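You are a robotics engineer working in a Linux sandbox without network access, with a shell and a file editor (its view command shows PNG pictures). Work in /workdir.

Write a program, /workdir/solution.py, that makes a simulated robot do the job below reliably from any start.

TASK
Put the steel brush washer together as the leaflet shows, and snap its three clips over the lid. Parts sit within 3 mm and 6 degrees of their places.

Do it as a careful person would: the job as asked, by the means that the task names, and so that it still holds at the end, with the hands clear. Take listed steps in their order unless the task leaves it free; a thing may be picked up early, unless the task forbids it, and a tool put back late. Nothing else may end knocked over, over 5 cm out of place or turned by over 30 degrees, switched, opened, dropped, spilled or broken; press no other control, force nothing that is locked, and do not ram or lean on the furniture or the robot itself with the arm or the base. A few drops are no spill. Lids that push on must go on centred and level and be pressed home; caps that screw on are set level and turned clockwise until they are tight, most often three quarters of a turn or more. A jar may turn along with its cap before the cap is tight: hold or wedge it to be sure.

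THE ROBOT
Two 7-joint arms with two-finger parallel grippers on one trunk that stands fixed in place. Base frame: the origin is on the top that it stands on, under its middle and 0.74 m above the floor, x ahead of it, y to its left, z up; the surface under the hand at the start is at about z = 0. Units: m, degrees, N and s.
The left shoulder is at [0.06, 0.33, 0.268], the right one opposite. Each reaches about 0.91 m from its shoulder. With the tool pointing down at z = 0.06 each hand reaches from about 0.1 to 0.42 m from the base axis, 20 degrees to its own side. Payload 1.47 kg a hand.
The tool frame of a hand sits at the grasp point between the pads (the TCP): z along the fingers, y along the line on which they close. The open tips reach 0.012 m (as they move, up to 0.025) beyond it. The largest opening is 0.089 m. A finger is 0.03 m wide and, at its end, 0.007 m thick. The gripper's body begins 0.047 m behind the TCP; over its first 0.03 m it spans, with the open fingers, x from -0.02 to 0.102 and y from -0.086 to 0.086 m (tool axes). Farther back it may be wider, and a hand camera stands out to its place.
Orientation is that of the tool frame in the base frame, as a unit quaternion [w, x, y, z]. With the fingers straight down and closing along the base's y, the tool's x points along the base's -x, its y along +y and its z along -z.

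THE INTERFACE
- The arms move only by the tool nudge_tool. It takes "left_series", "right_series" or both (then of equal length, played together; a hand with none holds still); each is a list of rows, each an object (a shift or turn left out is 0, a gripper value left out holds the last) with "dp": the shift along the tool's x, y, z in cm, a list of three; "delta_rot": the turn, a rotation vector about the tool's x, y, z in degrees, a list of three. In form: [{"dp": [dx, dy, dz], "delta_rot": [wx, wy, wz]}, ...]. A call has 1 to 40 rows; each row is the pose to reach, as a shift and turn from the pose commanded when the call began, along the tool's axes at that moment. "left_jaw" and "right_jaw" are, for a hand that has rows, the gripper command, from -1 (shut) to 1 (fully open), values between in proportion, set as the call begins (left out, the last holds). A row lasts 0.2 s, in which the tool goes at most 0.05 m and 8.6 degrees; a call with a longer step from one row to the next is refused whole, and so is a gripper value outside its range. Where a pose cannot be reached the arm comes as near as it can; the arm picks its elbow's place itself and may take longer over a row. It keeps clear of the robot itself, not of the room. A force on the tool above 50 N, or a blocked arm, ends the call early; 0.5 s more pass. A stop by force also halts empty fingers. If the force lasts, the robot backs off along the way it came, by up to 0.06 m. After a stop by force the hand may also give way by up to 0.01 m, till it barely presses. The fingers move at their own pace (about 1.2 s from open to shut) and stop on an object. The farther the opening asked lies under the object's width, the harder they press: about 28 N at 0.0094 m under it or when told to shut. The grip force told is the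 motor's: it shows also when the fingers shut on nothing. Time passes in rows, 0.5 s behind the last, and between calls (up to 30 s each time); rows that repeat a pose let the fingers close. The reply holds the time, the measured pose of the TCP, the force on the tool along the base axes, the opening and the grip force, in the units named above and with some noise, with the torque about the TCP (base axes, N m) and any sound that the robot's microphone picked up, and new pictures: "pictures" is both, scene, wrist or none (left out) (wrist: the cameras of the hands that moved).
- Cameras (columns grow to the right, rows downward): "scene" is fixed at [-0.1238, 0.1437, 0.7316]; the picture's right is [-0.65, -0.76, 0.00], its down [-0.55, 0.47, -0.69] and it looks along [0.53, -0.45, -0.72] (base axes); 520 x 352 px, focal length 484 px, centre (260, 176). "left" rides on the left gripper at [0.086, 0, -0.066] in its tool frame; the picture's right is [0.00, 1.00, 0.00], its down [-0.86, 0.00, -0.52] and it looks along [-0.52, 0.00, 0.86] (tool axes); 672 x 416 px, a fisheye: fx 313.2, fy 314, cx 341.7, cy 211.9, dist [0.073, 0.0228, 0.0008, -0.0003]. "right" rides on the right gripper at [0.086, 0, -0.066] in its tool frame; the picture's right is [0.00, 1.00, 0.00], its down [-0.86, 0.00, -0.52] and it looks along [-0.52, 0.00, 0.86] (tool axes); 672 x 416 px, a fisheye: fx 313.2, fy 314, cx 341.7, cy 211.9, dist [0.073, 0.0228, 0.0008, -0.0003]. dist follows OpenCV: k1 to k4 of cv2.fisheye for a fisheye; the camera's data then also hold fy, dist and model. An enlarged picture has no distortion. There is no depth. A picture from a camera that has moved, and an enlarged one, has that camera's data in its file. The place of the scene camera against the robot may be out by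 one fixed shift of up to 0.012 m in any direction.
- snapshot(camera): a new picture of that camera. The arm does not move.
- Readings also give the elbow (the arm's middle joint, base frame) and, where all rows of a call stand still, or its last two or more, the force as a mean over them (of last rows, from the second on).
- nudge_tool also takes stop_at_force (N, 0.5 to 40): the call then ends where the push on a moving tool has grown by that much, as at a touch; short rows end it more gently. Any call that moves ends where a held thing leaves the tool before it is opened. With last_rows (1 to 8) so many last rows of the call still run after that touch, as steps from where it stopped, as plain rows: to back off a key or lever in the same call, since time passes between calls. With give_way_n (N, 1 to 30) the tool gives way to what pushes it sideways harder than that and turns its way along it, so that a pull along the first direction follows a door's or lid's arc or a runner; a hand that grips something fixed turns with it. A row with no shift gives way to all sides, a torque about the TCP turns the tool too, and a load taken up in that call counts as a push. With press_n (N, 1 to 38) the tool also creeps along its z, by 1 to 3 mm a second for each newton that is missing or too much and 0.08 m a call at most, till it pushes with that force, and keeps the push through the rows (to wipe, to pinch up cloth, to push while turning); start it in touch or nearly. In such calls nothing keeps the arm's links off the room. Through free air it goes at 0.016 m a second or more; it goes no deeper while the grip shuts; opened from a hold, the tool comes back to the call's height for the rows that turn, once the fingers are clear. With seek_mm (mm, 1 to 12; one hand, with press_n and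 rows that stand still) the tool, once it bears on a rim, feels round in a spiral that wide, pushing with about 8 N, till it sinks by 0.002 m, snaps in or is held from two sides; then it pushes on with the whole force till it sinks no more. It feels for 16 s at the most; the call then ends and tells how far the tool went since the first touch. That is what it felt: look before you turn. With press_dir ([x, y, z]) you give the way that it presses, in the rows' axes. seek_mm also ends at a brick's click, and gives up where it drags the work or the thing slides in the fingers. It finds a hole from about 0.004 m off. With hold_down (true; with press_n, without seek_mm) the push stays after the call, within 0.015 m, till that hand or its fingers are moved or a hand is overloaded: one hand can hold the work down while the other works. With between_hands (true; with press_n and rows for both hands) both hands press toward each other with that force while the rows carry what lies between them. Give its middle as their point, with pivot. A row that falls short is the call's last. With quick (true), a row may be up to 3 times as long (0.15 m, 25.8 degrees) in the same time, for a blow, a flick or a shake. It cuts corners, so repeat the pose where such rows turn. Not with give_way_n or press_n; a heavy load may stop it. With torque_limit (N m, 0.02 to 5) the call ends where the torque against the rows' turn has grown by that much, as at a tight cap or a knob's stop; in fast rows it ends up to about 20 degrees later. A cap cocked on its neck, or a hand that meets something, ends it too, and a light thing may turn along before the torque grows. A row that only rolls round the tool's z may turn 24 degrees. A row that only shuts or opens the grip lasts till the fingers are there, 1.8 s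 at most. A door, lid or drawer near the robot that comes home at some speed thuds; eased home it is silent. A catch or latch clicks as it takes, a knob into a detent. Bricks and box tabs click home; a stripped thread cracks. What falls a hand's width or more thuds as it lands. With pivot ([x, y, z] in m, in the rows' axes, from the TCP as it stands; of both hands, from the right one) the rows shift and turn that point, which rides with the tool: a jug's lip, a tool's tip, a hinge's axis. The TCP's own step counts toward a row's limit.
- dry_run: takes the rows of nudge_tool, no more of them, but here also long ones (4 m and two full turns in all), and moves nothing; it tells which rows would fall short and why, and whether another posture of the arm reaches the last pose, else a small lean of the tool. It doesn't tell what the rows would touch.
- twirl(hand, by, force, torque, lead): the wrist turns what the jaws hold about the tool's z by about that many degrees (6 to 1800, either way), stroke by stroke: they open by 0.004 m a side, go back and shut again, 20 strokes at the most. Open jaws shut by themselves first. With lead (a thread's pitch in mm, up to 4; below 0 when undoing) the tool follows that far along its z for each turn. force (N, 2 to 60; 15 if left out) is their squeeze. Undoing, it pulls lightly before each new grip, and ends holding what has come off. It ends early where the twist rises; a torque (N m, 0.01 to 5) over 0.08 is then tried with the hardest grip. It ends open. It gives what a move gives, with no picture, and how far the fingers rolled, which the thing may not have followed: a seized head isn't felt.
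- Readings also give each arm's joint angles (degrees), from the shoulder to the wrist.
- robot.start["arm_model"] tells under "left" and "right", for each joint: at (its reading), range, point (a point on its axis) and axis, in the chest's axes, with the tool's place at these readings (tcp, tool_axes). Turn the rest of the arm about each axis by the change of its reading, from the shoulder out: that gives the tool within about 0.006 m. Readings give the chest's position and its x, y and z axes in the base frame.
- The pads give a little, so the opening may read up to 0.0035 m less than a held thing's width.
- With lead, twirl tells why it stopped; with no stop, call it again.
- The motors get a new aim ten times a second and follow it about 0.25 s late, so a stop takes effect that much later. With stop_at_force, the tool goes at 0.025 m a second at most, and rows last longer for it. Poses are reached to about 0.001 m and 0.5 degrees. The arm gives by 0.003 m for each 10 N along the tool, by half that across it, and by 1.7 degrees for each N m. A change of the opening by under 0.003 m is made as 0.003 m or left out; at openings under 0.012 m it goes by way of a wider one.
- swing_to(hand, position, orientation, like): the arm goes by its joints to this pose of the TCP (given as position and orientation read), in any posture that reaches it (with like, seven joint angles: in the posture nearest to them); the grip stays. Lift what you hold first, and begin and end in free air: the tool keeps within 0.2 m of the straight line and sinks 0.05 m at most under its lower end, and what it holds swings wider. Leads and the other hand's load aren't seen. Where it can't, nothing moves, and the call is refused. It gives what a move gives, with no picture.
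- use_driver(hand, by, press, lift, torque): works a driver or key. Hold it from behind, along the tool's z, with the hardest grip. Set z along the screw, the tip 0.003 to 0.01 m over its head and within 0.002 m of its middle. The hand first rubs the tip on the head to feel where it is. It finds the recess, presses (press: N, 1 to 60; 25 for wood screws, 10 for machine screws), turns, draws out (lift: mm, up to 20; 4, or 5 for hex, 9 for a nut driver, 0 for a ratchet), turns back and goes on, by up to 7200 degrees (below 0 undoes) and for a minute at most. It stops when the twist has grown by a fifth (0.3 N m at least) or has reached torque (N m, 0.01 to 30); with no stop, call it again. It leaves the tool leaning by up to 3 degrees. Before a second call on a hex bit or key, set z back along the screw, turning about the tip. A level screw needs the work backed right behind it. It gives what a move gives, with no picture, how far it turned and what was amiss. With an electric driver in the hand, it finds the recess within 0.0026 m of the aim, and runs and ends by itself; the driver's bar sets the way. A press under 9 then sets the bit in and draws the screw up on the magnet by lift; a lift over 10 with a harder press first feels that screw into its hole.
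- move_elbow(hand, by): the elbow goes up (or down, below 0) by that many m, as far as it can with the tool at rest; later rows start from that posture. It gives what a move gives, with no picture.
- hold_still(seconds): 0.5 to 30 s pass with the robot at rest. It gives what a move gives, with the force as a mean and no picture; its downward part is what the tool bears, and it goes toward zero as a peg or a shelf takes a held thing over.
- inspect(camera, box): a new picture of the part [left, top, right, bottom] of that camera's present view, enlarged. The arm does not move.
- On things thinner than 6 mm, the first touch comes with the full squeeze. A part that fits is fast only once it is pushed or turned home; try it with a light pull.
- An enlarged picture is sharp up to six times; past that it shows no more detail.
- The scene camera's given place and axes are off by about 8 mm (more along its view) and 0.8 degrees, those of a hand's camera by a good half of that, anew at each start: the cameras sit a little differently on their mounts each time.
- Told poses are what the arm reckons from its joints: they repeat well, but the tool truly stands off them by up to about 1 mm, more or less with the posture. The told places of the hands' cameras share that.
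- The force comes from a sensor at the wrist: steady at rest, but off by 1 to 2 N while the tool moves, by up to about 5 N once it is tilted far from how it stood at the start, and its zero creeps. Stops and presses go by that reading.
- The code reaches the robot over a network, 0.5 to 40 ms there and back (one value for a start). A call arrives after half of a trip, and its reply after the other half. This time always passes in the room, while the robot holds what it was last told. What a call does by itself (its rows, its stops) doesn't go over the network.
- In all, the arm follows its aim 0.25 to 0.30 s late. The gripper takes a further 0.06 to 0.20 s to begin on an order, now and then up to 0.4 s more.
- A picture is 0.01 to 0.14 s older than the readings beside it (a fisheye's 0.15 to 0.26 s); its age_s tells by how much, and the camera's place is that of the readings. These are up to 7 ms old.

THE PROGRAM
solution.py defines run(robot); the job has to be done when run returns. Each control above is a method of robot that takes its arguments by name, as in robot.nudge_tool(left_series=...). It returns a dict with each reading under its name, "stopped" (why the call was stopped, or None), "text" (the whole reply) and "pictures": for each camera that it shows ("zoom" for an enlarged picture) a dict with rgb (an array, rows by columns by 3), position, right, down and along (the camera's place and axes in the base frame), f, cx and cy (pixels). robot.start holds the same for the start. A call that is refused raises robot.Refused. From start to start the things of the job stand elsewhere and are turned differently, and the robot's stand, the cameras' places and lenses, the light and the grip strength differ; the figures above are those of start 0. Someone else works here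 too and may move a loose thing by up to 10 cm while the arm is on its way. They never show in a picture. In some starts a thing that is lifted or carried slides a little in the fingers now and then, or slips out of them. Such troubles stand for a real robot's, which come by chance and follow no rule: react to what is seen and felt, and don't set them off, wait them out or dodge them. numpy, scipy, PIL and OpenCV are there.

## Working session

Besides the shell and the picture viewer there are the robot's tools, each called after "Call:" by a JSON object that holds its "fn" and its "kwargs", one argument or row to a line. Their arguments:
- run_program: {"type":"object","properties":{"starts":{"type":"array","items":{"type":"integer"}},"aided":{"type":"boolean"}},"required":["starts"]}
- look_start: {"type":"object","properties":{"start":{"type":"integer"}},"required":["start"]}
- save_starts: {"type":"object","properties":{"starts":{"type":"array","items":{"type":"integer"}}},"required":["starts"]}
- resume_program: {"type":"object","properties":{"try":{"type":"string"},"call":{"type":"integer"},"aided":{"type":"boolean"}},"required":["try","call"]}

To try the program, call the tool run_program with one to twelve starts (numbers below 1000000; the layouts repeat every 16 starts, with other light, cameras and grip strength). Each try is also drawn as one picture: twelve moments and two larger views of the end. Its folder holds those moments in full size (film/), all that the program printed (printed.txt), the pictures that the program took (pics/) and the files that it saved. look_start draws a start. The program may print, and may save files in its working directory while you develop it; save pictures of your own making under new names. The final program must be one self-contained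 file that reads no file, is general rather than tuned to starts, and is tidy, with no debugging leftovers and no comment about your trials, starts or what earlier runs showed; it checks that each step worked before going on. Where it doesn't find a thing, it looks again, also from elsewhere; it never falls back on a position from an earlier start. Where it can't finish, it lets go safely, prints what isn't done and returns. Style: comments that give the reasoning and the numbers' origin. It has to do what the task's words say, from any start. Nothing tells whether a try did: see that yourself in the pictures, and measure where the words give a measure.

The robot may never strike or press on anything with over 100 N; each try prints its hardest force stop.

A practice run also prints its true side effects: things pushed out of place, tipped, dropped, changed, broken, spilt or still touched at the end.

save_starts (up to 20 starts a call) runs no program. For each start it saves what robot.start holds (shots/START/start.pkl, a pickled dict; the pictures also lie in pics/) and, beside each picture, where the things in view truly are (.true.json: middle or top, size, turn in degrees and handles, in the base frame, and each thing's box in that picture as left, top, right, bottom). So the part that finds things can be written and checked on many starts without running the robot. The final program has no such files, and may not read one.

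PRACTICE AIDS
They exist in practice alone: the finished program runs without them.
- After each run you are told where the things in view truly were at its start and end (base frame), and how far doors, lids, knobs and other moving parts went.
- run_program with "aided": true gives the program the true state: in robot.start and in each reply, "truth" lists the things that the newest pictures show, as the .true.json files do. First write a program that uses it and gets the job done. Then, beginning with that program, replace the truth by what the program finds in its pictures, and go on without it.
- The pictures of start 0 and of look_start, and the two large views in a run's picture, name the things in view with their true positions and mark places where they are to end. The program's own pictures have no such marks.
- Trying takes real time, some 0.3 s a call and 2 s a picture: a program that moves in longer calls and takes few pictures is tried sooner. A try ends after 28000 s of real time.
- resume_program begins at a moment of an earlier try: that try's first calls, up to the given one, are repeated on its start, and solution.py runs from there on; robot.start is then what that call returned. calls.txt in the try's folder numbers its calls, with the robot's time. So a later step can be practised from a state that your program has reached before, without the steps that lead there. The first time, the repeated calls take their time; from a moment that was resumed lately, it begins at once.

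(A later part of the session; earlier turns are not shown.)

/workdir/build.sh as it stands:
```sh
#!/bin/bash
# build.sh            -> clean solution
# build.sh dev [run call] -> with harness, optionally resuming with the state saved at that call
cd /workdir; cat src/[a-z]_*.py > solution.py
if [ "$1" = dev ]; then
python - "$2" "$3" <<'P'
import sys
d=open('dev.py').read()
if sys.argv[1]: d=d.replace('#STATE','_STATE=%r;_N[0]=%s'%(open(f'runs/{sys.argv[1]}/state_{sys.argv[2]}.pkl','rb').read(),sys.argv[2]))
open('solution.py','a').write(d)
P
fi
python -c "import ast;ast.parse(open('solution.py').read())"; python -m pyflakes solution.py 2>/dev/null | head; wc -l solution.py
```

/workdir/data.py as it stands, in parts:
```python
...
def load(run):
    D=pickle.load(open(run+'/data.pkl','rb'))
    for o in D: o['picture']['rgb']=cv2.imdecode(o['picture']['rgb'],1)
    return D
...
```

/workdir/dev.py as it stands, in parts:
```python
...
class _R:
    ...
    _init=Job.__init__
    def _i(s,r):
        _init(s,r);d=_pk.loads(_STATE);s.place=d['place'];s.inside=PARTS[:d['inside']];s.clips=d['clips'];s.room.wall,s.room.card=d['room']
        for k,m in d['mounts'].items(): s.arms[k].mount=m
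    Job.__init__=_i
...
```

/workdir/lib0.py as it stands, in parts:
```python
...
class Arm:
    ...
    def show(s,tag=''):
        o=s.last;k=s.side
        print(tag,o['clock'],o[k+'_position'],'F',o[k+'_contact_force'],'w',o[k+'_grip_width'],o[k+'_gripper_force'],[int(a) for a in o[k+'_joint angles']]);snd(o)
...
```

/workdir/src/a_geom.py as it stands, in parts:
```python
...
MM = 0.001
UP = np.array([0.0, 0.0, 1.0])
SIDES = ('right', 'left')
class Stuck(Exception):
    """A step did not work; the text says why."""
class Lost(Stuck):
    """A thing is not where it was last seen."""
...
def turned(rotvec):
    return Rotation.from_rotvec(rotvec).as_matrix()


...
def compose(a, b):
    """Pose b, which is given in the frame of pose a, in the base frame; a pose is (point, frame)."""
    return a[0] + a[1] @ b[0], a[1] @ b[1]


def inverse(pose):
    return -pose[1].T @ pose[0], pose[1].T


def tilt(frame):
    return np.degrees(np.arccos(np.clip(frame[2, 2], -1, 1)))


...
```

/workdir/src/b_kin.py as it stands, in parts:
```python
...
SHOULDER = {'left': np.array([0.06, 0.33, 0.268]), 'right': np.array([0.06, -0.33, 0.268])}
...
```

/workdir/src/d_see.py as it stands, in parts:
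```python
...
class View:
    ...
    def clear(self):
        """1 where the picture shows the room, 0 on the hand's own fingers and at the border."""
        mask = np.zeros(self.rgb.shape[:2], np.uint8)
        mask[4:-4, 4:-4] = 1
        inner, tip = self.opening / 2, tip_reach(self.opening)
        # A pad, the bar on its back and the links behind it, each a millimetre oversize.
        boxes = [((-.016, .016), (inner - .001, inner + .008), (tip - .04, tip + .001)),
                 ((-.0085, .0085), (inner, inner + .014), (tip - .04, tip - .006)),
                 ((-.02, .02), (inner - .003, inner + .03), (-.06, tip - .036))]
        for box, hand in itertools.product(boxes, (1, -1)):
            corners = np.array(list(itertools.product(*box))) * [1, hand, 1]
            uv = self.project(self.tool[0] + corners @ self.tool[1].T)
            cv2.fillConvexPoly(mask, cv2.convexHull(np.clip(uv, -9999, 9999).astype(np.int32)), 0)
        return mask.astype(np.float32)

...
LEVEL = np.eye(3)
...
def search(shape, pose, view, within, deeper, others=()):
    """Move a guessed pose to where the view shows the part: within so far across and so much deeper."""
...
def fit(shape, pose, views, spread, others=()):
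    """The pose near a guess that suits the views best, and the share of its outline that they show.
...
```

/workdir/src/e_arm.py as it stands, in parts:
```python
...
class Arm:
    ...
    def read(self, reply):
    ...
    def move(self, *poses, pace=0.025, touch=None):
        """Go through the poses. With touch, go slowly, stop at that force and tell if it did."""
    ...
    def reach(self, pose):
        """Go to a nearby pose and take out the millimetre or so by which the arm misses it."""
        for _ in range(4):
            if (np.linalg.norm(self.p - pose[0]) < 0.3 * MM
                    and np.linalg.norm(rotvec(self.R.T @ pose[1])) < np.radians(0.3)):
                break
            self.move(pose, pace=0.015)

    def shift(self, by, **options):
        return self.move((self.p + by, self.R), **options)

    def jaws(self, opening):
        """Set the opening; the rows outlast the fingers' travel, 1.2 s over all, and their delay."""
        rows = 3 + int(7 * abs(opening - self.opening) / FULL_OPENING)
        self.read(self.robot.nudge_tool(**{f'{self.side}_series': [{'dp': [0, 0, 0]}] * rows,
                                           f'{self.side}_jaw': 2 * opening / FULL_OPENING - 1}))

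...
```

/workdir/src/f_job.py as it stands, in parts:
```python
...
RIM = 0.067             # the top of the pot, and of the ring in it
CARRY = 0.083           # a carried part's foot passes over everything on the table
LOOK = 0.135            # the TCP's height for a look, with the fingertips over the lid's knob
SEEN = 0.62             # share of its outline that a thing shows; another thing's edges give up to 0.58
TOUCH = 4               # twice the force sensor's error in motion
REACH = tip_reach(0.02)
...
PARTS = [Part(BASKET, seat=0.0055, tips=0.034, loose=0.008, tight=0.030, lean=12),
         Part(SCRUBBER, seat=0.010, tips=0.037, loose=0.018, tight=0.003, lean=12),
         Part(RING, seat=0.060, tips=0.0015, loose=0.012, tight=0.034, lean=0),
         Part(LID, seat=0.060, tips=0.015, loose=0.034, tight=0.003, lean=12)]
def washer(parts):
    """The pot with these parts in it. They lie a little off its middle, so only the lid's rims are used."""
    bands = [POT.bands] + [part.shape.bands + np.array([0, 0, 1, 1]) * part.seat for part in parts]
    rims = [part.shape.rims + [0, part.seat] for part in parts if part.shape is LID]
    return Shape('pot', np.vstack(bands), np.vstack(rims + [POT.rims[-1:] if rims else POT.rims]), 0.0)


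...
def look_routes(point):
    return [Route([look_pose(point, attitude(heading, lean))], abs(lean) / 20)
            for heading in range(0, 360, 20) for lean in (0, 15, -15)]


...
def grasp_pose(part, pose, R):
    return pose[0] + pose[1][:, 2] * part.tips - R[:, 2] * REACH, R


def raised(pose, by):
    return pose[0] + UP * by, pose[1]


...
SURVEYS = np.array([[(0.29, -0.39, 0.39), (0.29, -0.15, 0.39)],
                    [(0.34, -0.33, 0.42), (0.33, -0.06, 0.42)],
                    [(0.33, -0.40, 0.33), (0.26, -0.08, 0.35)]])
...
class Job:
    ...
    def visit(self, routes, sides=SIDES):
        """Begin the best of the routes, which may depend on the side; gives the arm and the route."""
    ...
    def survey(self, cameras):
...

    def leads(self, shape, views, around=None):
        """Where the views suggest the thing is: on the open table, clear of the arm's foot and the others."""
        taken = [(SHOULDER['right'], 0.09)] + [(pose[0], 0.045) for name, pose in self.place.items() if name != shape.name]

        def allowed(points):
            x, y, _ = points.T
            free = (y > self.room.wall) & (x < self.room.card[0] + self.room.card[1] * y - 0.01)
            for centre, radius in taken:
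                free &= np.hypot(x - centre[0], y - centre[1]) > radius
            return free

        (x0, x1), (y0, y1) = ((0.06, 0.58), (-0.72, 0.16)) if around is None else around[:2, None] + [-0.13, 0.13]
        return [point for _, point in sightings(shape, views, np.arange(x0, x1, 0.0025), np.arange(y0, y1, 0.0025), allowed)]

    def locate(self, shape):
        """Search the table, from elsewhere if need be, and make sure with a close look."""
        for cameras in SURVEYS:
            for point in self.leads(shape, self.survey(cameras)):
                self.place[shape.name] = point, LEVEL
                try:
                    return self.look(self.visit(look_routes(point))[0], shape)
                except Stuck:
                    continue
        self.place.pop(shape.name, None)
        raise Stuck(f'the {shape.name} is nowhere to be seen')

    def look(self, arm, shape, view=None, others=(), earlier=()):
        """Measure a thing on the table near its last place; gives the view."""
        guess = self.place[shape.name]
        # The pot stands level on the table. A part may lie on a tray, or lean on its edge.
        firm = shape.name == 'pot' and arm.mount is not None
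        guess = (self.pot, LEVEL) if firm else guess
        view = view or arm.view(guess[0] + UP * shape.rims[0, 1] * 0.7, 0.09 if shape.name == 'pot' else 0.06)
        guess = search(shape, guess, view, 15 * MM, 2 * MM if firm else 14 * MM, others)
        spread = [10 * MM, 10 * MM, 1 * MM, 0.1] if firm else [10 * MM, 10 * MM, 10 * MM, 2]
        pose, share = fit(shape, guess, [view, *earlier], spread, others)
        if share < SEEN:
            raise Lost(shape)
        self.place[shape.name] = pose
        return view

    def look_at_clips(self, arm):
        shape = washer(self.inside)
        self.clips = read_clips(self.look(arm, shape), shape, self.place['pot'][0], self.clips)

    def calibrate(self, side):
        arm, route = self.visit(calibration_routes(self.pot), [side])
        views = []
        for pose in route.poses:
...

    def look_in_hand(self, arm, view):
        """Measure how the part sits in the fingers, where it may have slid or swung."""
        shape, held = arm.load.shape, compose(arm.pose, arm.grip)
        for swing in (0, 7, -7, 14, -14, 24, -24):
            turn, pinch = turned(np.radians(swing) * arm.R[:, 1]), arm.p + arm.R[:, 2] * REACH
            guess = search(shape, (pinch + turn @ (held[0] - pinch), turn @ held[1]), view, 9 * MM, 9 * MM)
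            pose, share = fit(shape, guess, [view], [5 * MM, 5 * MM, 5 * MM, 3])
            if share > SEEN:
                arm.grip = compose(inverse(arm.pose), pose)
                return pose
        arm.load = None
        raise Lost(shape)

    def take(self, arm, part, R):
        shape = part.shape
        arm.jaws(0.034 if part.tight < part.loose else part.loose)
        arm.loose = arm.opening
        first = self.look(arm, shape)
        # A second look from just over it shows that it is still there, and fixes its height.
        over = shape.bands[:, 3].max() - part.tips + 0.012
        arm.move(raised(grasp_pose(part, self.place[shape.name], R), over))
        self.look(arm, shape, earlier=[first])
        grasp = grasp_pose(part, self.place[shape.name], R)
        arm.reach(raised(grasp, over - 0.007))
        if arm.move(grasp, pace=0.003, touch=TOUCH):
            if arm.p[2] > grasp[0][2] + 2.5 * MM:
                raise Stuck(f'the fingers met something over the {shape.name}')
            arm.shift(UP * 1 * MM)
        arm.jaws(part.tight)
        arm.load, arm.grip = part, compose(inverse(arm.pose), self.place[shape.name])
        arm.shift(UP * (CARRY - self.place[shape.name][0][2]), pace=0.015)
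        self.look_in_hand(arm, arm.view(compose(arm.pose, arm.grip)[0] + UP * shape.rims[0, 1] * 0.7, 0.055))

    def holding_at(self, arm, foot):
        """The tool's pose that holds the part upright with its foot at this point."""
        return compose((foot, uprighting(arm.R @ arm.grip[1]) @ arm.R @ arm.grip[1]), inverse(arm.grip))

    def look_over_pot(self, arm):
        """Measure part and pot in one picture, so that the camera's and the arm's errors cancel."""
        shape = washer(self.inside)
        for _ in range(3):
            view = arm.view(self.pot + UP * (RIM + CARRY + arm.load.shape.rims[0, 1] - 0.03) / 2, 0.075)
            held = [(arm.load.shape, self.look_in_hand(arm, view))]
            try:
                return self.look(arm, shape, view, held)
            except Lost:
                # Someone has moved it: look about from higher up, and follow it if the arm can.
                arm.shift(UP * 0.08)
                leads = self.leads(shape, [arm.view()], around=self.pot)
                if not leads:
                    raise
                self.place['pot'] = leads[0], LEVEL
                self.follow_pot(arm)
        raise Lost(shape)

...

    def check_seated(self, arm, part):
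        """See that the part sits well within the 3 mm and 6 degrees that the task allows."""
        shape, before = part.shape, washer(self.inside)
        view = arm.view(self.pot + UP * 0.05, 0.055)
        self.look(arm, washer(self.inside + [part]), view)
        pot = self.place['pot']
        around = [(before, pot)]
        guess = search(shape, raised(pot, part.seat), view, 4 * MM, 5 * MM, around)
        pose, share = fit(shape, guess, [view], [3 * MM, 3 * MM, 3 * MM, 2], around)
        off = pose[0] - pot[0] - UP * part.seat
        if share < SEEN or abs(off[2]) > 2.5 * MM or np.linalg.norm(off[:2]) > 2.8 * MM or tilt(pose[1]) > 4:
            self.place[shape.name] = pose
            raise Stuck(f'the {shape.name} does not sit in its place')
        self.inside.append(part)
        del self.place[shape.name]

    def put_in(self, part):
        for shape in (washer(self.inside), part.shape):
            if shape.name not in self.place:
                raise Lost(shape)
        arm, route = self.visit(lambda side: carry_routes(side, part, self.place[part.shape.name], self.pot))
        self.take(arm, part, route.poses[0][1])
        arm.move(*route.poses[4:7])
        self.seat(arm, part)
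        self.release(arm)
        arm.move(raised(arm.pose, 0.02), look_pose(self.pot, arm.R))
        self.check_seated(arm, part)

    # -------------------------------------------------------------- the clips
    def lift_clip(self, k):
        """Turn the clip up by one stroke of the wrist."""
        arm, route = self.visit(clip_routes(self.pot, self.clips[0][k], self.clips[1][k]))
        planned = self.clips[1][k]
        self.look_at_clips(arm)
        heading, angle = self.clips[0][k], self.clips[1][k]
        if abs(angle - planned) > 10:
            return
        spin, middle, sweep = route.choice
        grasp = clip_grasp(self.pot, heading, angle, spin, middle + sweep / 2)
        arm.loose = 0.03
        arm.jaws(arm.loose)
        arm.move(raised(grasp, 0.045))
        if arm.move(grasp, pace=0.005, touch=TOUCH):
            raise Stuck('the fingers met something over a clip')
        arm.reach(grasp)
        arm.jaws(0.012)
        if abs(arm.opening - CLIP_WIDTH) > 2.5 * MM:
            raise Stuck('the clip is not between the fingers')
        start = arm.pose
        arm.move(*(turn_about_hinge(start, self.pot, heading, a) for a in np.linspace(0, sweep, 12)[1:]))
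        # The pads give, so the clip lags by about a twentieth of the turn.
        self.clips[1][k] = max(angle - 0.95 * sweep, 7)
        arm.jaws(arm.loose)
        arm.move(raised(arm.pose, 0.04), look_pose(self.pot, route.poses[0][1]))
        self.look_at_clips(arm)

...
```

View /workdir/pics/show.png

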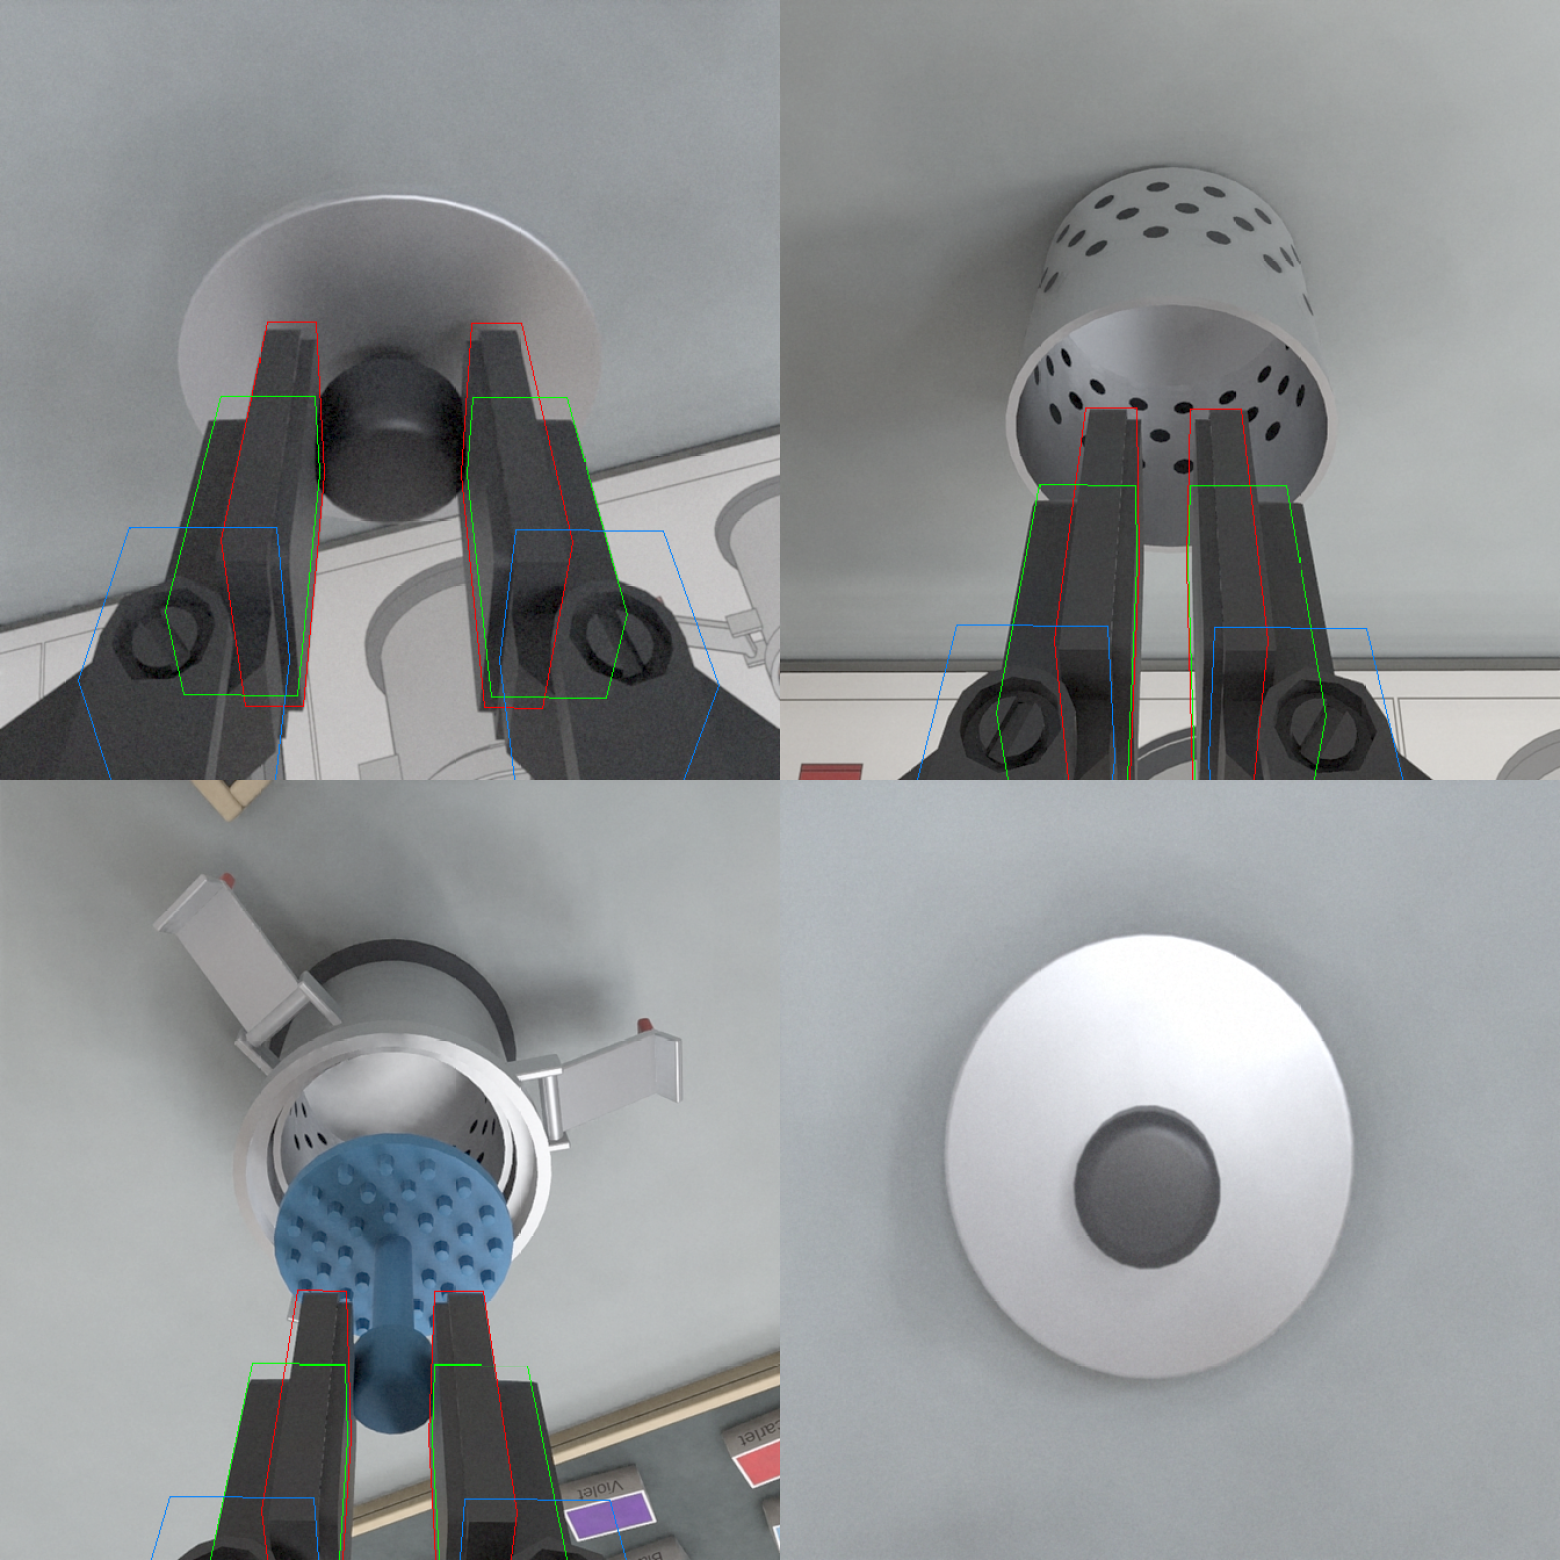

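```bash
cd /workdir && python - <<'E'
import re
p='src/d_see.py';s=open(p).read()
old=s[s.index("        # A pad, the bar on its back"):s.index("        for box, hand in")]
new='''        # A pad, the bar on its back and the two links behind it, each a little oversize.
        boxes = [((-.0157, .0157), (inner - .001, inner + .008), (tip - .04, tip + .0005)),
                 ((-.008, .008), (inner, inner + .015), (tip - .04, tip - .008)),
                 ((-.013, .013), (inner, inner + .021), (-.05, tip - .038)),
                 ((-.013, .013), (inner, inner + .04), (-.06, tip - .052))]
'''
s=s.replace(old,new);open(p,'w').write(s)

p='src/f_job.py';s=open(p).read()
s=s.replace('''SEEN = 0.62             # share of its outline that a thing shows; another thing's edges give up to 0.58
''','''# The share of its outline that a thing must show. From above, other round things give up to 0.58.
# From the side, steel on grey and black on black show less, but then only bare table could be mistaken for it.
SEEN, GLIMPSED = 0.62, 0.42
''')
old=s[s.index("    def locate(self, shape):"):s.index("    def look_at_clips")]
new='''    def locate(self, shape):
        """Search the table, from elsewhere if need be, and make sure with a close look."""
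        if shape.name != 'pot' and 'pot' in self.place:
            # A part that slipped over the pot may have fallen into it or onto it.
            if self.look_in_pot(self.visit(look_routes(self.pot))[0]):
                return
        tried = []
        for cameras in SURVEYS:
            for point in self.leads(shape, self.survey(cameras), tried)[:3]:
                tried.append(point)
                self.place[shape.name] = point, LEVEL
                try:
                    return self.look(self.visit(look_routes(point))[0], shape)
                except Stuck:
                    continue
        self.place.pop(shape.name, None)
        raise Stuck(f'the {shape.name} is nowhere to be seen')

    def look(self, arm, shape, view=None, others=(), least=SEEN):
        """Measure a thing on the table near its last place; gives the view."""
        guess = self.place[shape.name]
        # The pot stands level on the table. A part may lie on a tray, or lean on its edge.
        firm = shape.name == 'pot' and arm.mount is not None
        guess = (self.pot, LEVEL) if firm else guess
        view = view or arm.view(guess[0] + UP * shape.rims[0, 1] * 0.7, 0.09 if shape.name == 'pot' else 0.06)
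        guess = search(shape, guess, view, 15 * MM, 2 * MM if firm else 14 * MM, others)
        spread = [10 * MM, 10 * MM, 1 * MM, 0.1] if firm else [10 * MM, 10 * MM, 10 * MM, 2]
        pose, share = fit(shape, guess, [view], spread, others)
        if share < least:
            raise Lost(shape)
        self.place[shape.name] = pose
        return view

'''
s=s.replace(old,new)
s=s.replace('''    def leads(self, shape, views, around=None):''','''    def leads(self, shape, views, tried=(), around=None):''')
s=s.replace('''        taken = [(SHOULDER['right'], 0.09)] + [(pose[0], 0.045) for name, pose in self.place.items() if name != shape.name]
''','''        taken = [(SHOULDER['right'], 0.09)] + [(point, 0.012) for point in tried]
        taken += [(pose[0], 0.045) for name, pose in self.place.items() if name != shape.name]
''')
old=s[s.index("    def look_in_hand"):s.index("    def holding_at")]
new='''    def look_in_hand(self, arm, view):
        """Measure how the part sits in the fingers, where it may have slid or swung."""
        shape, held = arm.load.shape, compose(arm.pose, arm.grip)
        found = []
        for swing in (0, 7, -7, 14, -14, 24, -24):
            turn, pinch = turned(np.radians(swing) * arm.R[:, 1]), arm.p + arm.R[:, 2] * REACH
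            guess = search(shape, (pinch + turn @ (held[0] - pinch), turn @ held[1]), view, 9 * MM, 9 * MM)
            pose, share = fit(shape, guess, [view], [5 * MM, 5 * MM, 5 * MM, 2])
            # Part of a circle fits at many tilts, so a swing needs clearly better evidence than none.
            found.append((share - 0.1 * (swing != 0), pose))
            if found[0][0] > SEEN:
                break
        share, pose = max(found, key=lambda pair: pair[0])
        if share < GLIMPSED:
            raise Lost(shape)
        arm.grip = compose(inverse(arm.pose), pose)
        return pose

    def take(self, arm, part, R):
        shape = part.shape
        arm.jaws(0.034 if part.tight < part.loose else part.loose)
        arm.loose = arm.opening
        views = [self.look(arm, shape)]
        first = self.place[shape.name]
        # A second look from just over it shows that it is still there, and fixes its height.
        over = shape.bands[:, 3].max() - part.tips + 0.012
        arm.move(raised(grasp_pose(part, first, R), over))
        views.append(self.look(arm, shape, least=GLIMPSED))
        if np.linalg.norm(self.place[shape.name][0] - first[0]) > 5 * MM:
            raise Stuck(f'the {shape.name} has moved')
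        self.place[shape.name] = fit(shape, first, views, [5 * MM, 5 * MM, 5 * MM, 2])[0]
        grasp = grasp_pose(part, self.place[shape.name], R)
        arm.reach(raised(grasp, over - 0.007))
        if arm.move(grasp, pace=0.003, touch=TOUCH):
            if arm.p[2] > grasp[0][2] + 2.5 * MM:
                raise Stuck(f'the fingers met something over the {shape.name}')
            arm.shift(UP * 1 * MM)
        arm.jaws(part.tight)
        arm.load, arm.grip = part, compose(inverse(arm.pose), self.place[shape.name])
        arm.shift(UP * (CARRY - self.place[shape.name][0][2]), pace=0.015)
        self.look_in_hand(arm, arm.view(compose(arm.pose, arm.grip)[0] + UP * shape.rims[0, 1] * 0.7, 0.055))

'''
s=s.replace(old,new)
s=s.replace("return self.look(arm, shape, view, held)","return self.look(arm, shape, view, held, GLIMPSED)")
old=s[s.index("    def check_seated"):s.index("    def put_in")]
new='''    def look_in_pot(self, arm):
        """Tell if the next part is in or on the pot. It is done with once it sits well within the
        3 mm and 6 degrees that the task allows."""
        part, before = PARTS[len(self.inside)], washer(self.inside)
        shape, view = part.shape, arm.view(self.pot + UP * 0.05, 0.06)
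        for around in (before, washer(self.inside + [part])):
            try:
                self.look(arm, around, view)
                break
            except Lost:
                if around is not before:
                    raise Lost(before) from None
        pot = self.place['pot']
        others, found = [(before, pot)], []
        for height, within in ((part.seat, 4 * MM), (RIM, 14 * MM)):
            guess = search(shape, raised(pot, height), view, within, 6 * MM, others)
            found.append(fit(shape, guess, [view], [3 * MM, 3 * MM, 3 * MM, 3], others))
        pose, share = found[found[1][1] > found[0][1] + 0.1]
        if share < SEEN:
            return False
        off = pose[0] - pot[0] - UP * part.seat
        self.place[shape.name] = pose
        if abs(off[2]) < 2.5 * MM and np.linalg.norm(off[:2]) < 2.8 * MM and tilt(pose[1]) < 4:
            self.inside.append(part)
            del self.place[shape.name]
        return True

'''
s=s.replace(old,new)
s=s.replace('''        self.check_seated(arm, part)
''','''        if not self.look_in_pot(arm):
            raise Lost(part.shape)
''')
s=s.replace('''        planned = self.clips[1][k]
        self.look_at_clips(arm)
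        heading, angle = self.clips[0][k], self.clips[1][k]
        if abs(angle - planned) > 10:
            return
''','''        planned = np.array(self.clips)[:, k]
        self.look_at_clips(arm)
        heading, angle = np.array(self.clips)[:, k]
        if np.abs(planned - [heading, angle]).max() > 10:
            return
''')
open(p,'w').write(s)
E
./build.sh dev 020_start2 140; grep -n "look_in_pot" -A3 src/f_job.py | head -30
```

```text
1564 solution.py
252:            if self.look_in_pot(self.visit(look_routes(self.pot))[0]):
253-                return
254-        tried = []
255-        for cameras in SURVEYS:
--
413:    def look_in_pot(self, arm):
414-        """Tell if the next part is in or on the pot. It is done with once it sits well within the
415-        3 mm and 6 degrees that the task allows."""
416-        part, before = PARTS[len(self.inside)], washer(self.inside)
--
450:        if not self.look_in_pot(arm):
451-            raise Lost(part.shape)
452-
453-    # -------------------------------------------------------------- the clips
```

Call:
{"fn": "resume_program", "kwargs": {
  "try": "020_start2",
  "call": 140,
  "aided": true
}}

```text
start 2: the program ran to its end; ended at 220 s after 0 calls; force stops 0; side effects: none; picture: runs/021_start2/film.png
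truly, at the start (base frame, m): steel brush washer middle [0.295, -0.057, 0.033], turned 134.0 degrees; sieve basket middle [0.409, -0.327, 0.025], turned 80.0 degrees; blue scrubber middle [0.301, -0.386, 0.023], turned -131.0 degrees; orange sealing ring middle [0.182, -0.202, 0.018], turned -79.0 degrees; brush washer lid middle [0.395, -0.183, 0.015], turned -161.0 degrees; first toggle clip middle [0.332, -0.021, 0.033], turned to 115.0 degrees (shut 0.0, open 115.0); third toggle clip middle [0.305, -0.112, 0.033], turned to 115.0 degrees (shut 0.0, open 115.0); second toggle clip middle [0.24, -0.043, 0.033], turned to 115.0 degrees (shut 0.0, open 115.0); draining tray middle [0.229, -0.233, 0.007], turned -79.0 degrees; brush washer leaflet middle [0.626, -0.266, 0.133], turned -89.0 degrees; violet watercolour pan middle [0.307, 0.127, 0.012], turned -96.0 degrees; three well mixing dish middle [0.377, 0.197, 0.014], turned -90.0 degrees; black watercolour pan middle [0.307, 0.176, 0.012], turned -87.0 degrees; scarlet watercolour pan middle [0.243, 0.127, 0.012], turned -85.0 degrees; large pan tray middle [0.315, 0.197, 0.005], turned -90.0 degrees; sky watercolour pan middle [0.243, 0.173, 0.012], turned -96.0 degrees
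truly, at the end (base frame, m): steel brush washer middle [0.295, -0.058, 0.033], turned 132.0 degrees; sieve basket middle [0.293, -0.06, 0.031], turned 129.0 degrees; blue scrubber middle [0.294, -0.06, 0.033], turned -72.0 degrees; orange sealing ring middle [0.293, -0.06, 0.064], turned -59.0 degrees; brush washer lid middle [0.395, -0.183, 0.015], turned -161.0 degrees; third toggle clip middle [0.304, -0.114, 0.033], turned to 115.0 degrees (shut 0.0, open 115.0); first toggle clip middle [0.334, -0.023, 0.033], turned to 115.0 degrees (shut 0.0, open 115.0); second toggle clip middle [0.241, -0.043, 0.033], turned to 115.0 degrees (shut 0.0, open 115.0); draining tray middle [0.229, -0.233, 0.007], turned -79.0 degrees; violet watercolour pan middle [0.307, 0.127, 0.012], turned -96.0 degrees; scarlet watercolour pan middle [0.243, 0.127, 0.012], turned -85.0 degrees; black watercolour pan middle [0.307, 0.176, 0.012], turned -87.0 degrees; sky watercolour pan middle [0.243, 0.173, 0.012], turned -96.0 degrees; three well mixing dish middle [0.377, 0.197, 0.014], turned -90.0 degrees; large pan tray middle [0.315, 0.197, 0.005], turned -90.0 degrees; brush washer leaflet middle [0.626, -0.266, 0.133], turned -89.0 degrees
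truly, parts that move: first toggle clip turns from 0 (shut) to 115 (open) degrees: 115 at the start, 115 to 115 on the way, 115 at the end; third toggle clip turns from 0 (shut) to 115 (open) degrees: 115 at the start, 115 to 115 on the way, 115 at the end; second toggle clip turns from 0 (shut) to 115 (open) degrees: 115 at the start, 115 to 115 on the way, 115 at the end
Traceback (most recent call last):
  File "solution.py", line 1561, in run
    try: _run(_R(robot))
         ~~~~^^^^^^^^^^^
  File "solution.py", line 1466, in run
    job = Job(robot)
  File "solution.py", line 1555, in _i
    _init(s,r);d=_pk.loads(_STATE);s.place=d['place'];s.inside=PARTS[:d['inside']];s.clips=d['clips'];s.room.wall,s.room.card=d['room']
    ~~~~~^^^^^
  File "solution.py", line 1014, in __init__
    self.arms = {side: Arm(robot, side) for side in SIDES}
                       ~~~^^^^^^^^^^^^^
  File "solution.py", line 753, in __init__
    self.lens = robot.start['pictures'][side]
                ~~~~~~~~~~~~~~~~~~~~~~~^^^^^^
KeyError: 'right'
Traceback (most recent call last):
  File "solution.py", line 1561, in run
    try: _run(_R(robot))
         ~~~~^^^^^^^^^^^
  File "solution.py", line 1466, in run
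    job = Job(robot)
  File "solution.py", line 1555, in _i
    _init(s,r);d=_pk.loads(_STATE);s.place=d['place'];s.inside=PARTS[:d['inside']];s.clips=d['clips'];s.room.wall,s.room.card=d['room']
    ~~~~~^^^^^
  File "solution.py", line 1014, in __init__
    self.arms = {side: Arm(robot, side) for side in SIDES}
                       ~~~^^^^^^^^^^^^^
  File "solution.py", line 753, in __init__
    self.lens = robot.start['pictures'][side]
                ~~~~~~~~~~~~~~~~~~~~~~~^^^^^^
KeyError: 'right'

[140] cpu 0
```

```bash
cd /workdir && python - <<'E'
s=open('dev.py').read()
s=s.replace('''    def _i(s,r):
        _init(s,r)''','''    def _i(s,r):
        st=dict(r.hold_still(seconds=.5));st['pictures']={k:r.snapshot(camera=k)['pictures'][k] for k in SIDES};r.start=st
        _init(s,r)''')
open('dev.py','w').write(s)
E
./build.sh dev 020_start2 140
```

```text
1565 solution.py
```

Call:
{"fn": "resume_program", "kwargs": {
  "try": "020_start2",
  "call": 140,
  "aided": true
}}

```text
start 2: the program ran to its end; ended at 265 s after 37 calls; force stops 0; side effects: none; picture: runs/022_start2/film.png
truly, at the start (base frame, m): steel brush washer middle [0.295, -0.057, 0.033], turned 134.0 degrees; sieve basket middle [0.409, -0.327, 0.025], turned 80.0 degrees; blue scrubber middle [0.301, -0.386, 0.023], turned -131.0 degrees; orange sealing ring middle [0.182, -0.202, 0.018], turned -79.0 degrees; brush washer lid middle [0.395, -0.183, 0.015], turned -161.0 degrees; first toggle clip middle [0.332, -0.021, 0.033], turned to 115.0 degrees (shut 0.0, open 115.0); third toggle clip middle [0.305, -0.112, 0.033], turned to 115.0 degrees (shut 0.0, open 115.0); second toggle clip middle [0.24, -0.043, 0.033], turned to 115.0 degrees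 (shut 0.0, open 115.0); draining tray middle [0.229, -0.233, 0.007], turned -79.0 degrees; brush washer leaflet middle [0.626, -0.266, 0.133], turned -89.0 degrees; violet watercolour pan middle [0.307, 0.127, 0.012], turned -96.0 degrees; three well mixing dish middle [0.377, 0.197, 0.014], turned -90.0 degrees; black watercolour pan middle [0.307, 0.176, 0.012], turned -87.0 degrees; scarlet watercolour pan middle [0.243, 0.127, 0.012], turned -85.0 degrees; large pan tray middle [0.315, 0.197, 0.005], turned -90.0 degrees; sky watercolour pan middle [0.243, 0.173, 0.012], turned -96.0 degrees
truly, at the end (base frame, m): steel brush washer middle [0.295, -0.058, 0.033], turned 132.0 degrees; sieve basket middle [0.293, -0.06, 0.031], turned 129.0 degrees; blue scrubber middle [0.294, -0.06, 0.033], turned -72.0 degrees; orange sealing ring middle [0.293, -0.06, 0.064], turned -59.0 degrees; brush washer lid middle [0.294, -0.06, 0.075], turned -164.0 degrees; third toggle clip middle [0.304, -0.114, 0.033], turned to 115.0 degrees (shut 0.0, open 115.0); first toggle clip middle [0.334, -0.023, 0.033], turned to 115.0 degrees (shut 0.0, open 115.0); second toggle clip middle [0.241, -0.043, 0.033], turned to 115.0 degrees (shut 0.0, open 115.0); draining tray middle [0.229, -0.233, 0.007], turned -79.0 degrees; violet watercolour pan middle [0.307, 0.127, 0.012], turned -96.0 degrees; scarlet watercolour pan middle [0.243, 0.127, 0.012], turned -85.0 degrees; black watercolour pan middle [0.307, 0.176, 0.012], turned -87.0 degrees; sky watercolour pan middle [0.243, 0.173, 0.012], turned -96.0 degrees; three well mixing dish middle [0.377, 0.197, 0.014], turned -90.0 degrees; large pan tray middle [0.315, 0.197, 0.005], turned -90.0 degrees; brush washer leaflet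 middle [0.626, -0.266, 0.133], turned -89.0 degrees
truly, parts that move: first toggle clip turns from 0 (shut) to 115 (open) degrees: 115 at the start, 115 to 115 on the way, 115 at the end; third toggle clip turns from 0 (shut) to 115 (open) degrees: 115 at the start, 115 to 115 on the way, 115 at the end; second toggle clip turns from 0 (shut) to 115 (open) degrees: 115 at the start, 115 to 115 on the way, 115 at the end
 in run
    try: _run(_R(robot))
         ~~~~^^^^^^^^^^^
  File "solution.py", line 1468, in run
    job.work()
    ~~~~~~~~^^
  File "solution.py", line 1454, in work
    if not self.next_step():
           ~~~~~~~~~~~~~~^^
  File "solution.py", line 1537, in g
    if n=='next_step' : _pk.dump(dict(place=s.place,inside=len(s.inside),clips=s.clips,room=(s.room.wall,s.room.card),mounts={k:x.mount for k,x in s.arms.items()}),open('state_%d.pkl'%_N[0],'wb'));return f(s)
                                                                                                                                                                                                            ~^^^
  File "solution.py", line 1437, in next_step
    self.put_in(PARTS[len(self.inside)])
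    ~~~~~~~~~~~^^^^^^^^^^^^^^^^^^^^^^^^^
  File "solution.py", line 1540, in g
    return f(s,*a,**k)
  File "solution.py", line 1300, in put_in
    if not self.look_in_pot(arm):
           ~~~~~~~~~~~~~~~~^^^^^
  File "solution.py", line 1280, in look_in_pot
    pose, share = found[found[1][1] > found[0][1] + 0.1]
                  ~~~~~^^^^^^^^^^^^^^^^^^^^^^^^^^^^^^^^^
TypeError: list indices must be integers or slices, not numpy.bool
Traceback (most recent call last):
  File "solution.py", line 1562, in run
    try: _run(_R(robot))
         ~~~~^^^^^^^^^^^
  File "solution.py", line 1468, in run
    job.work()
    ~~~~~~~~^^
  File "solution.py", line 1454, in work
    if not self.next_step():
           ~~~~~~~~~~~~~~^^
  File "solution.py", line 1537, in g
    if n=='next_step' : _pk.dump(dict(place=s.place,inside=len(s.inside),clips=s.clips,room=(s.room.wall,s.room.card),mounts={k:x.mount for k,x in s.arms.items()}),open('state_%d.pkl'%_N[0],'wb'));return f(s)
                                                                                                                                                                                                            ~^^^
  File "solution.py", line 1437, in next_step
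    self.put_in(PARTS[len(self.inside)])
    ~~~~~~~~~~~^^^^^^^^^^^^^^^^^^^^^^^^^
  File "solution.py", line 1540, in g
    return f(s,*a,**k)
  File "solution.py", line 1300, in put_in
    if not self.look_in_pot(arm):
           ~~~~~~~~~~~~~~~~^^^^^
  File "solution.py", line 1280, in look_in_pot
    pose, share = found[found[1][1] > found[0][1] + 0.1]
                  ~~~~~^^^^^^^^^^^^^^^^^^^^^^^^^^^^^^^^^
TypeError: list indices must be integers or slices, not numpy.bool

[177] cpu 5
```

```bash
cd /workdir && sed -i 's/pose, share = found\[found\[1\]\[1\] > found\[0\]\[1\] + 0.1\]/pose, share = found[1] if found[1][1] > found[0][1] + 0.1 else found[0]/' src/f_job.py && head -20 runs/022_start2/printed.txt && ./build.sh dev 020_start2 140
```

```text
[143] put_in lid
[143]  plan left cost 0.10 gap 65 [] [  49   44    7   70   -5   67 -144]
[148]   fit look lid l 0.89 [ 394.3 -184.1   -0.4] tilt 0.5 err [-0.7 -1.1 -0.4] tt 0
[150]   fit look lid l 0.79 [ 394.3 -183.7   -0.6] tilt 1.0 err [-0.7 -0.7 -0.6] tt 0
[150]   fit take lid l 0.78 [ 394.4 -184.1   -0.8] tilt 0.9 err [-0.6 -1.1 -0.8] tt 0
[156]   fit look_in_hand lid l 0.51 [ 394.3 -184.6   83.3] tilt 0.4 err [ 0.3 -0.6 -0.7] tt 0
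[156]   fit look_in_hand lid l 0.46 [ 392.8 -183.9   83.6] tilt 5.1 err [-1.2  0.1 -0.4] tt 0
[156]   fit look_in_hand lid l 0.43 [ 397.  -184.8   83.9] tilt 7.6 err [ 3.  -0.8 -0.1] tt 0
[156]   fit look_in_hand lid l 0.34 [ 393.1 -184.4   75.1] tilt 12.8 err [-0.9 -0.4 -8.9] tt 0
[156]   fit look_in_hand lid l 0.39 [ 399.5 -185.7   83.8] tilt 14.4 err [ 5.5 -1.7 -0.2] tt 0
[156]   fit look_in_hand lid l 0.19 [ 391.8 -183.4   68.2] tilt 22.1 err [ -2.2   0.6 -15.8] tt 0
[156]   fit look_in_hand lid l 0.38 [ 399.6 -186.3   88.2] tilt 24.8 err [ 5.6 -2.3  4.2] tt 0
[157] seat lid
[158]   fit look_in_hand lid l 0.47 [290.5 -60.5  84.6] tilt 1.4 err [-1.5 -0.5  1.6] tt 0
[158]   fit look_in_hand lid l 0.47 [290.  -60.2  83.6] tilt 6.3 err [-2.  -0.2  0.6] tt 0
[158]   fit look_in_hand lid l 0.46 [292.3 -61.2  84.6] tilt 6.8 err [ 0.3 -1.2  1.6] tt 0
[158]   fit look_in_hand lid l 0.45 [289.1 -59.9  79.7] tilt 12.2 err [-2.9  0.1 -3.3] tt 0
[158]   fit look_in_hand lid l 0.46 [293.8 -62.1  85.6] tilt 13.7 err [ 1.8 -2.1  2.6] tt 0
[158]   fit look_in_hand lid l 0.21 [278.9 -59.5  84.3] tilt 23.5 err [-13.1   0.5   1.3] tt 0
[158]   fit look_in_hand lid l 0.56 [294.4 -62.5  90.1] tilt 26.0 err [ 2.4 -2.5  7.1] tt 0
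1565 solution.py
```

Call:
{"fn": "resume_program", "kwargs": {
  "try": "020_start2",
  "call": 140,
  "aided": true
}}

```text
start 2: the program ran to its end; ended at 739 s after 349 calls; force stops 0; side effects: none; picture: runs/023_start2/film.png
truly, at the start (base frame, m): steel brush washer middle [0.295, -0.057, 0.033], turned 134.0 degrees; sieve basket middle [0.409, -0.327, 0.025], turned 80.0 degrees; blue scrubber middle [0.301, -0.386, 0.023], turned -131.0 degrees; orange sealing ring middle [0.182, -0.202, 0.018], turned -79.0 degrees; brush washer lid middle [0.395, -0.183, 0.015], turned -161.0 degrees; first toggle clip middle [0.332, -0.021, 0.033], turned to 115.0 degrees (shut 0.0, open 115.0); third toggle clip middle [0.305, -0.112, 0.033], turned to 115.0 degrees (shut 0.0, open 115.0); second toggle clip middle [0.24, -0.043, 0.033], turned to 115.0 degrees (shut 0.0, open 115.0); draining tray middle [0.229, -0.233, 0.007], turned -79.0 degrees; brush washer leaflet middle [0.626, -0.266, 0.133], turned -89.0 degrees; violet watercolour pan middle [0.307, 0.127, 0.012], turned -96.0 degrees; three well mixing dish middle [0.377, 0.197, 0.014], turned -90.0 degrees; black watercolour pan middle [0.307, 0.176, 0.012], turned -87.0 degrees; scarlet watercolour pan middle [0.243, 0.127, 0.012], turned -85.0 degrees; large pan tray middle [0.315, 0.197, 0.005], turned -90.0 degrees; sky watercolour pan middle [0.243, 0.173, 0.012], turned -96.0 degrees
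truly, at the end (base frame, m): steel brush washer middle [0.294, -0.058, 0.033], turned 131.0 degrees; sieve basket middle [0.291, -0.06, 0.031], turned 128.0 degrees; blue scrubber middle [0.292, -0.06, 0.033], turned -72.0 degrees; orange sealing ring middle [0.292, -0.06, 0.064], turned -60.0 degrees; brush washer lid middle [0.292, -0.06, 0.075], turned -164.0 degrees; colour chart middle [0.634, 0.46, 0.133], turned -90.0 degrees
truly, parts that move: first toggle clip turns from 0 (shut) to 115 (open) degrees: 115 at the start, 6.4 to 115 on the way, 7.1 at the end; third toggle clip turns from 0 (shut) to 115 (open) degrees: 115 at the start, 6.6 to 115 on the way, 7.1 at the end; second toggle clip turns from 0 (shut) to 115 (open) degrees: 115 at the start, 115 to 115 on the way, 115 at the end
 29 [180.   0.  36.] [ 93 -21 -34 151 -15  48  90]
[427]   fit look pot r 0.58 [291.3 -59.1  -0.4] tilt 0.0 err [ 0.5  1.7 -0.4] tt 0
Setback: the pot is not where it was
[427] let_go
[427] locate pot
[427]  plan right cost 0.27 gap 56 [] [  94   44 -124  121   21  103  138]
[431]  plan right cost 0.18 gap 71 [] [ 108   58 -118  112   43  119  162]
[434]  plan right cost 0.13 gap 62 [] [137  46 -97 133  51  66 150]
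[437]   fit look pot r 0.72 [291.8 -58.8  -0.6] tilt 0.0 err [ 1.   2.  -0.6] tt 0
[437] lift_clip 1
[437]  plan right cost 0.29 gap 29 [180.   0.  36.] [ 93 -21 -34 151 -15  48  90]
[442]   fit look pot r 0.50 [291.3 -59.1  -0.4] tilt 0.0 err [ 0.5  1.7 -0.4] tt 0
Setback: the pot is not where it was
[442] let_go
[442] locate pot
[442]  plan right cost 0.27 gap 56 [] [  94   44 -124  121   21  103  138]
[446]  plan right cost 0.18 gap 71 [] [ 108   58 -118  112   43  119  162]
[449]  plan right cost 0.13 gap 62 [] [137  46 -97 133  51  66 150]
[452]   fit look pot r 0.75 [292.1 -58.7  -0.7] tilt 0.0 err [ 1.4  2.1 -0.7] tt 0
[452] lift_clip 1
[452]  plan right cost 0.29 gap 29 [180.   0.  36.] [ 93 -21 -34 151 -15  48  90]
[457]   fit look pot r 0.50 [291.2 -59.2  -0.4] tilt 0.0 err [ 0.5  1.6 -0.4] tt 0
Setback: the pot is not where it was
[457] let_go
[457] locate pot
[457]  plan right cost 0.27 gap 56 [] [  94   44 -124  121   21  103  138]
[461]  plan right cost 0.18 gap 71 [] [ 108   58 -118  112   43  119  162]
[464]  plan right cost 0.13 gap 62 [] [137  46 -97 133  51  66 150]
[467]   fit look pot r 0.77 [292.  -58.7  -1. ] tilt 0.0 err [ 1.2  2.2 -1. ] tt 0
[467] lift_clip 1
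[467]  plan right cost 0.29 gap 29 [180.   0.  36.] [ 93 -21 -34 151 -15  48  90]
[472]   fit look pot r 0.48 [291.3 -59.2  -0.3] tilt 0.0 err [ 0.5  1.7 -0.3] tt 0
Setback: the pot is not where it was
[472] let_go
[472] locate pot
[472]  plan right cost 0.28 gap 56 [] [  94   44 -124  121   21  103  138]
[476]  plan right cost 0.18 gap 71 [] [ 108   58 -118  112   43  119  162]
[479]  plan right cost 0.13 gap 62 [] [137  46 -97 133  51  66 150]
[482]   fit look pot r 0.75 [291.6 -58.6  -0.5] tilt 0.0 err [ 0.8  2.3 -0.5] tt 0
[482] lift_clip 1
[482]  plan right cost 0.29 gap 29 [180.   0.  36.] [ 93 -21 -34 151 -15  48  90]
[487]   fit look pot r 0.52 [291.3 -59.4  -0.5] tilt 0.0 err [ 0.5  1.4 -0.5] tt 0
Setback: the pot is not where it was
[487] let_go
Not done: a clip is open by 8 degrees; a clip is open by 113 degrees; a clip is open by 6 degrees
[489] cpu 104
```

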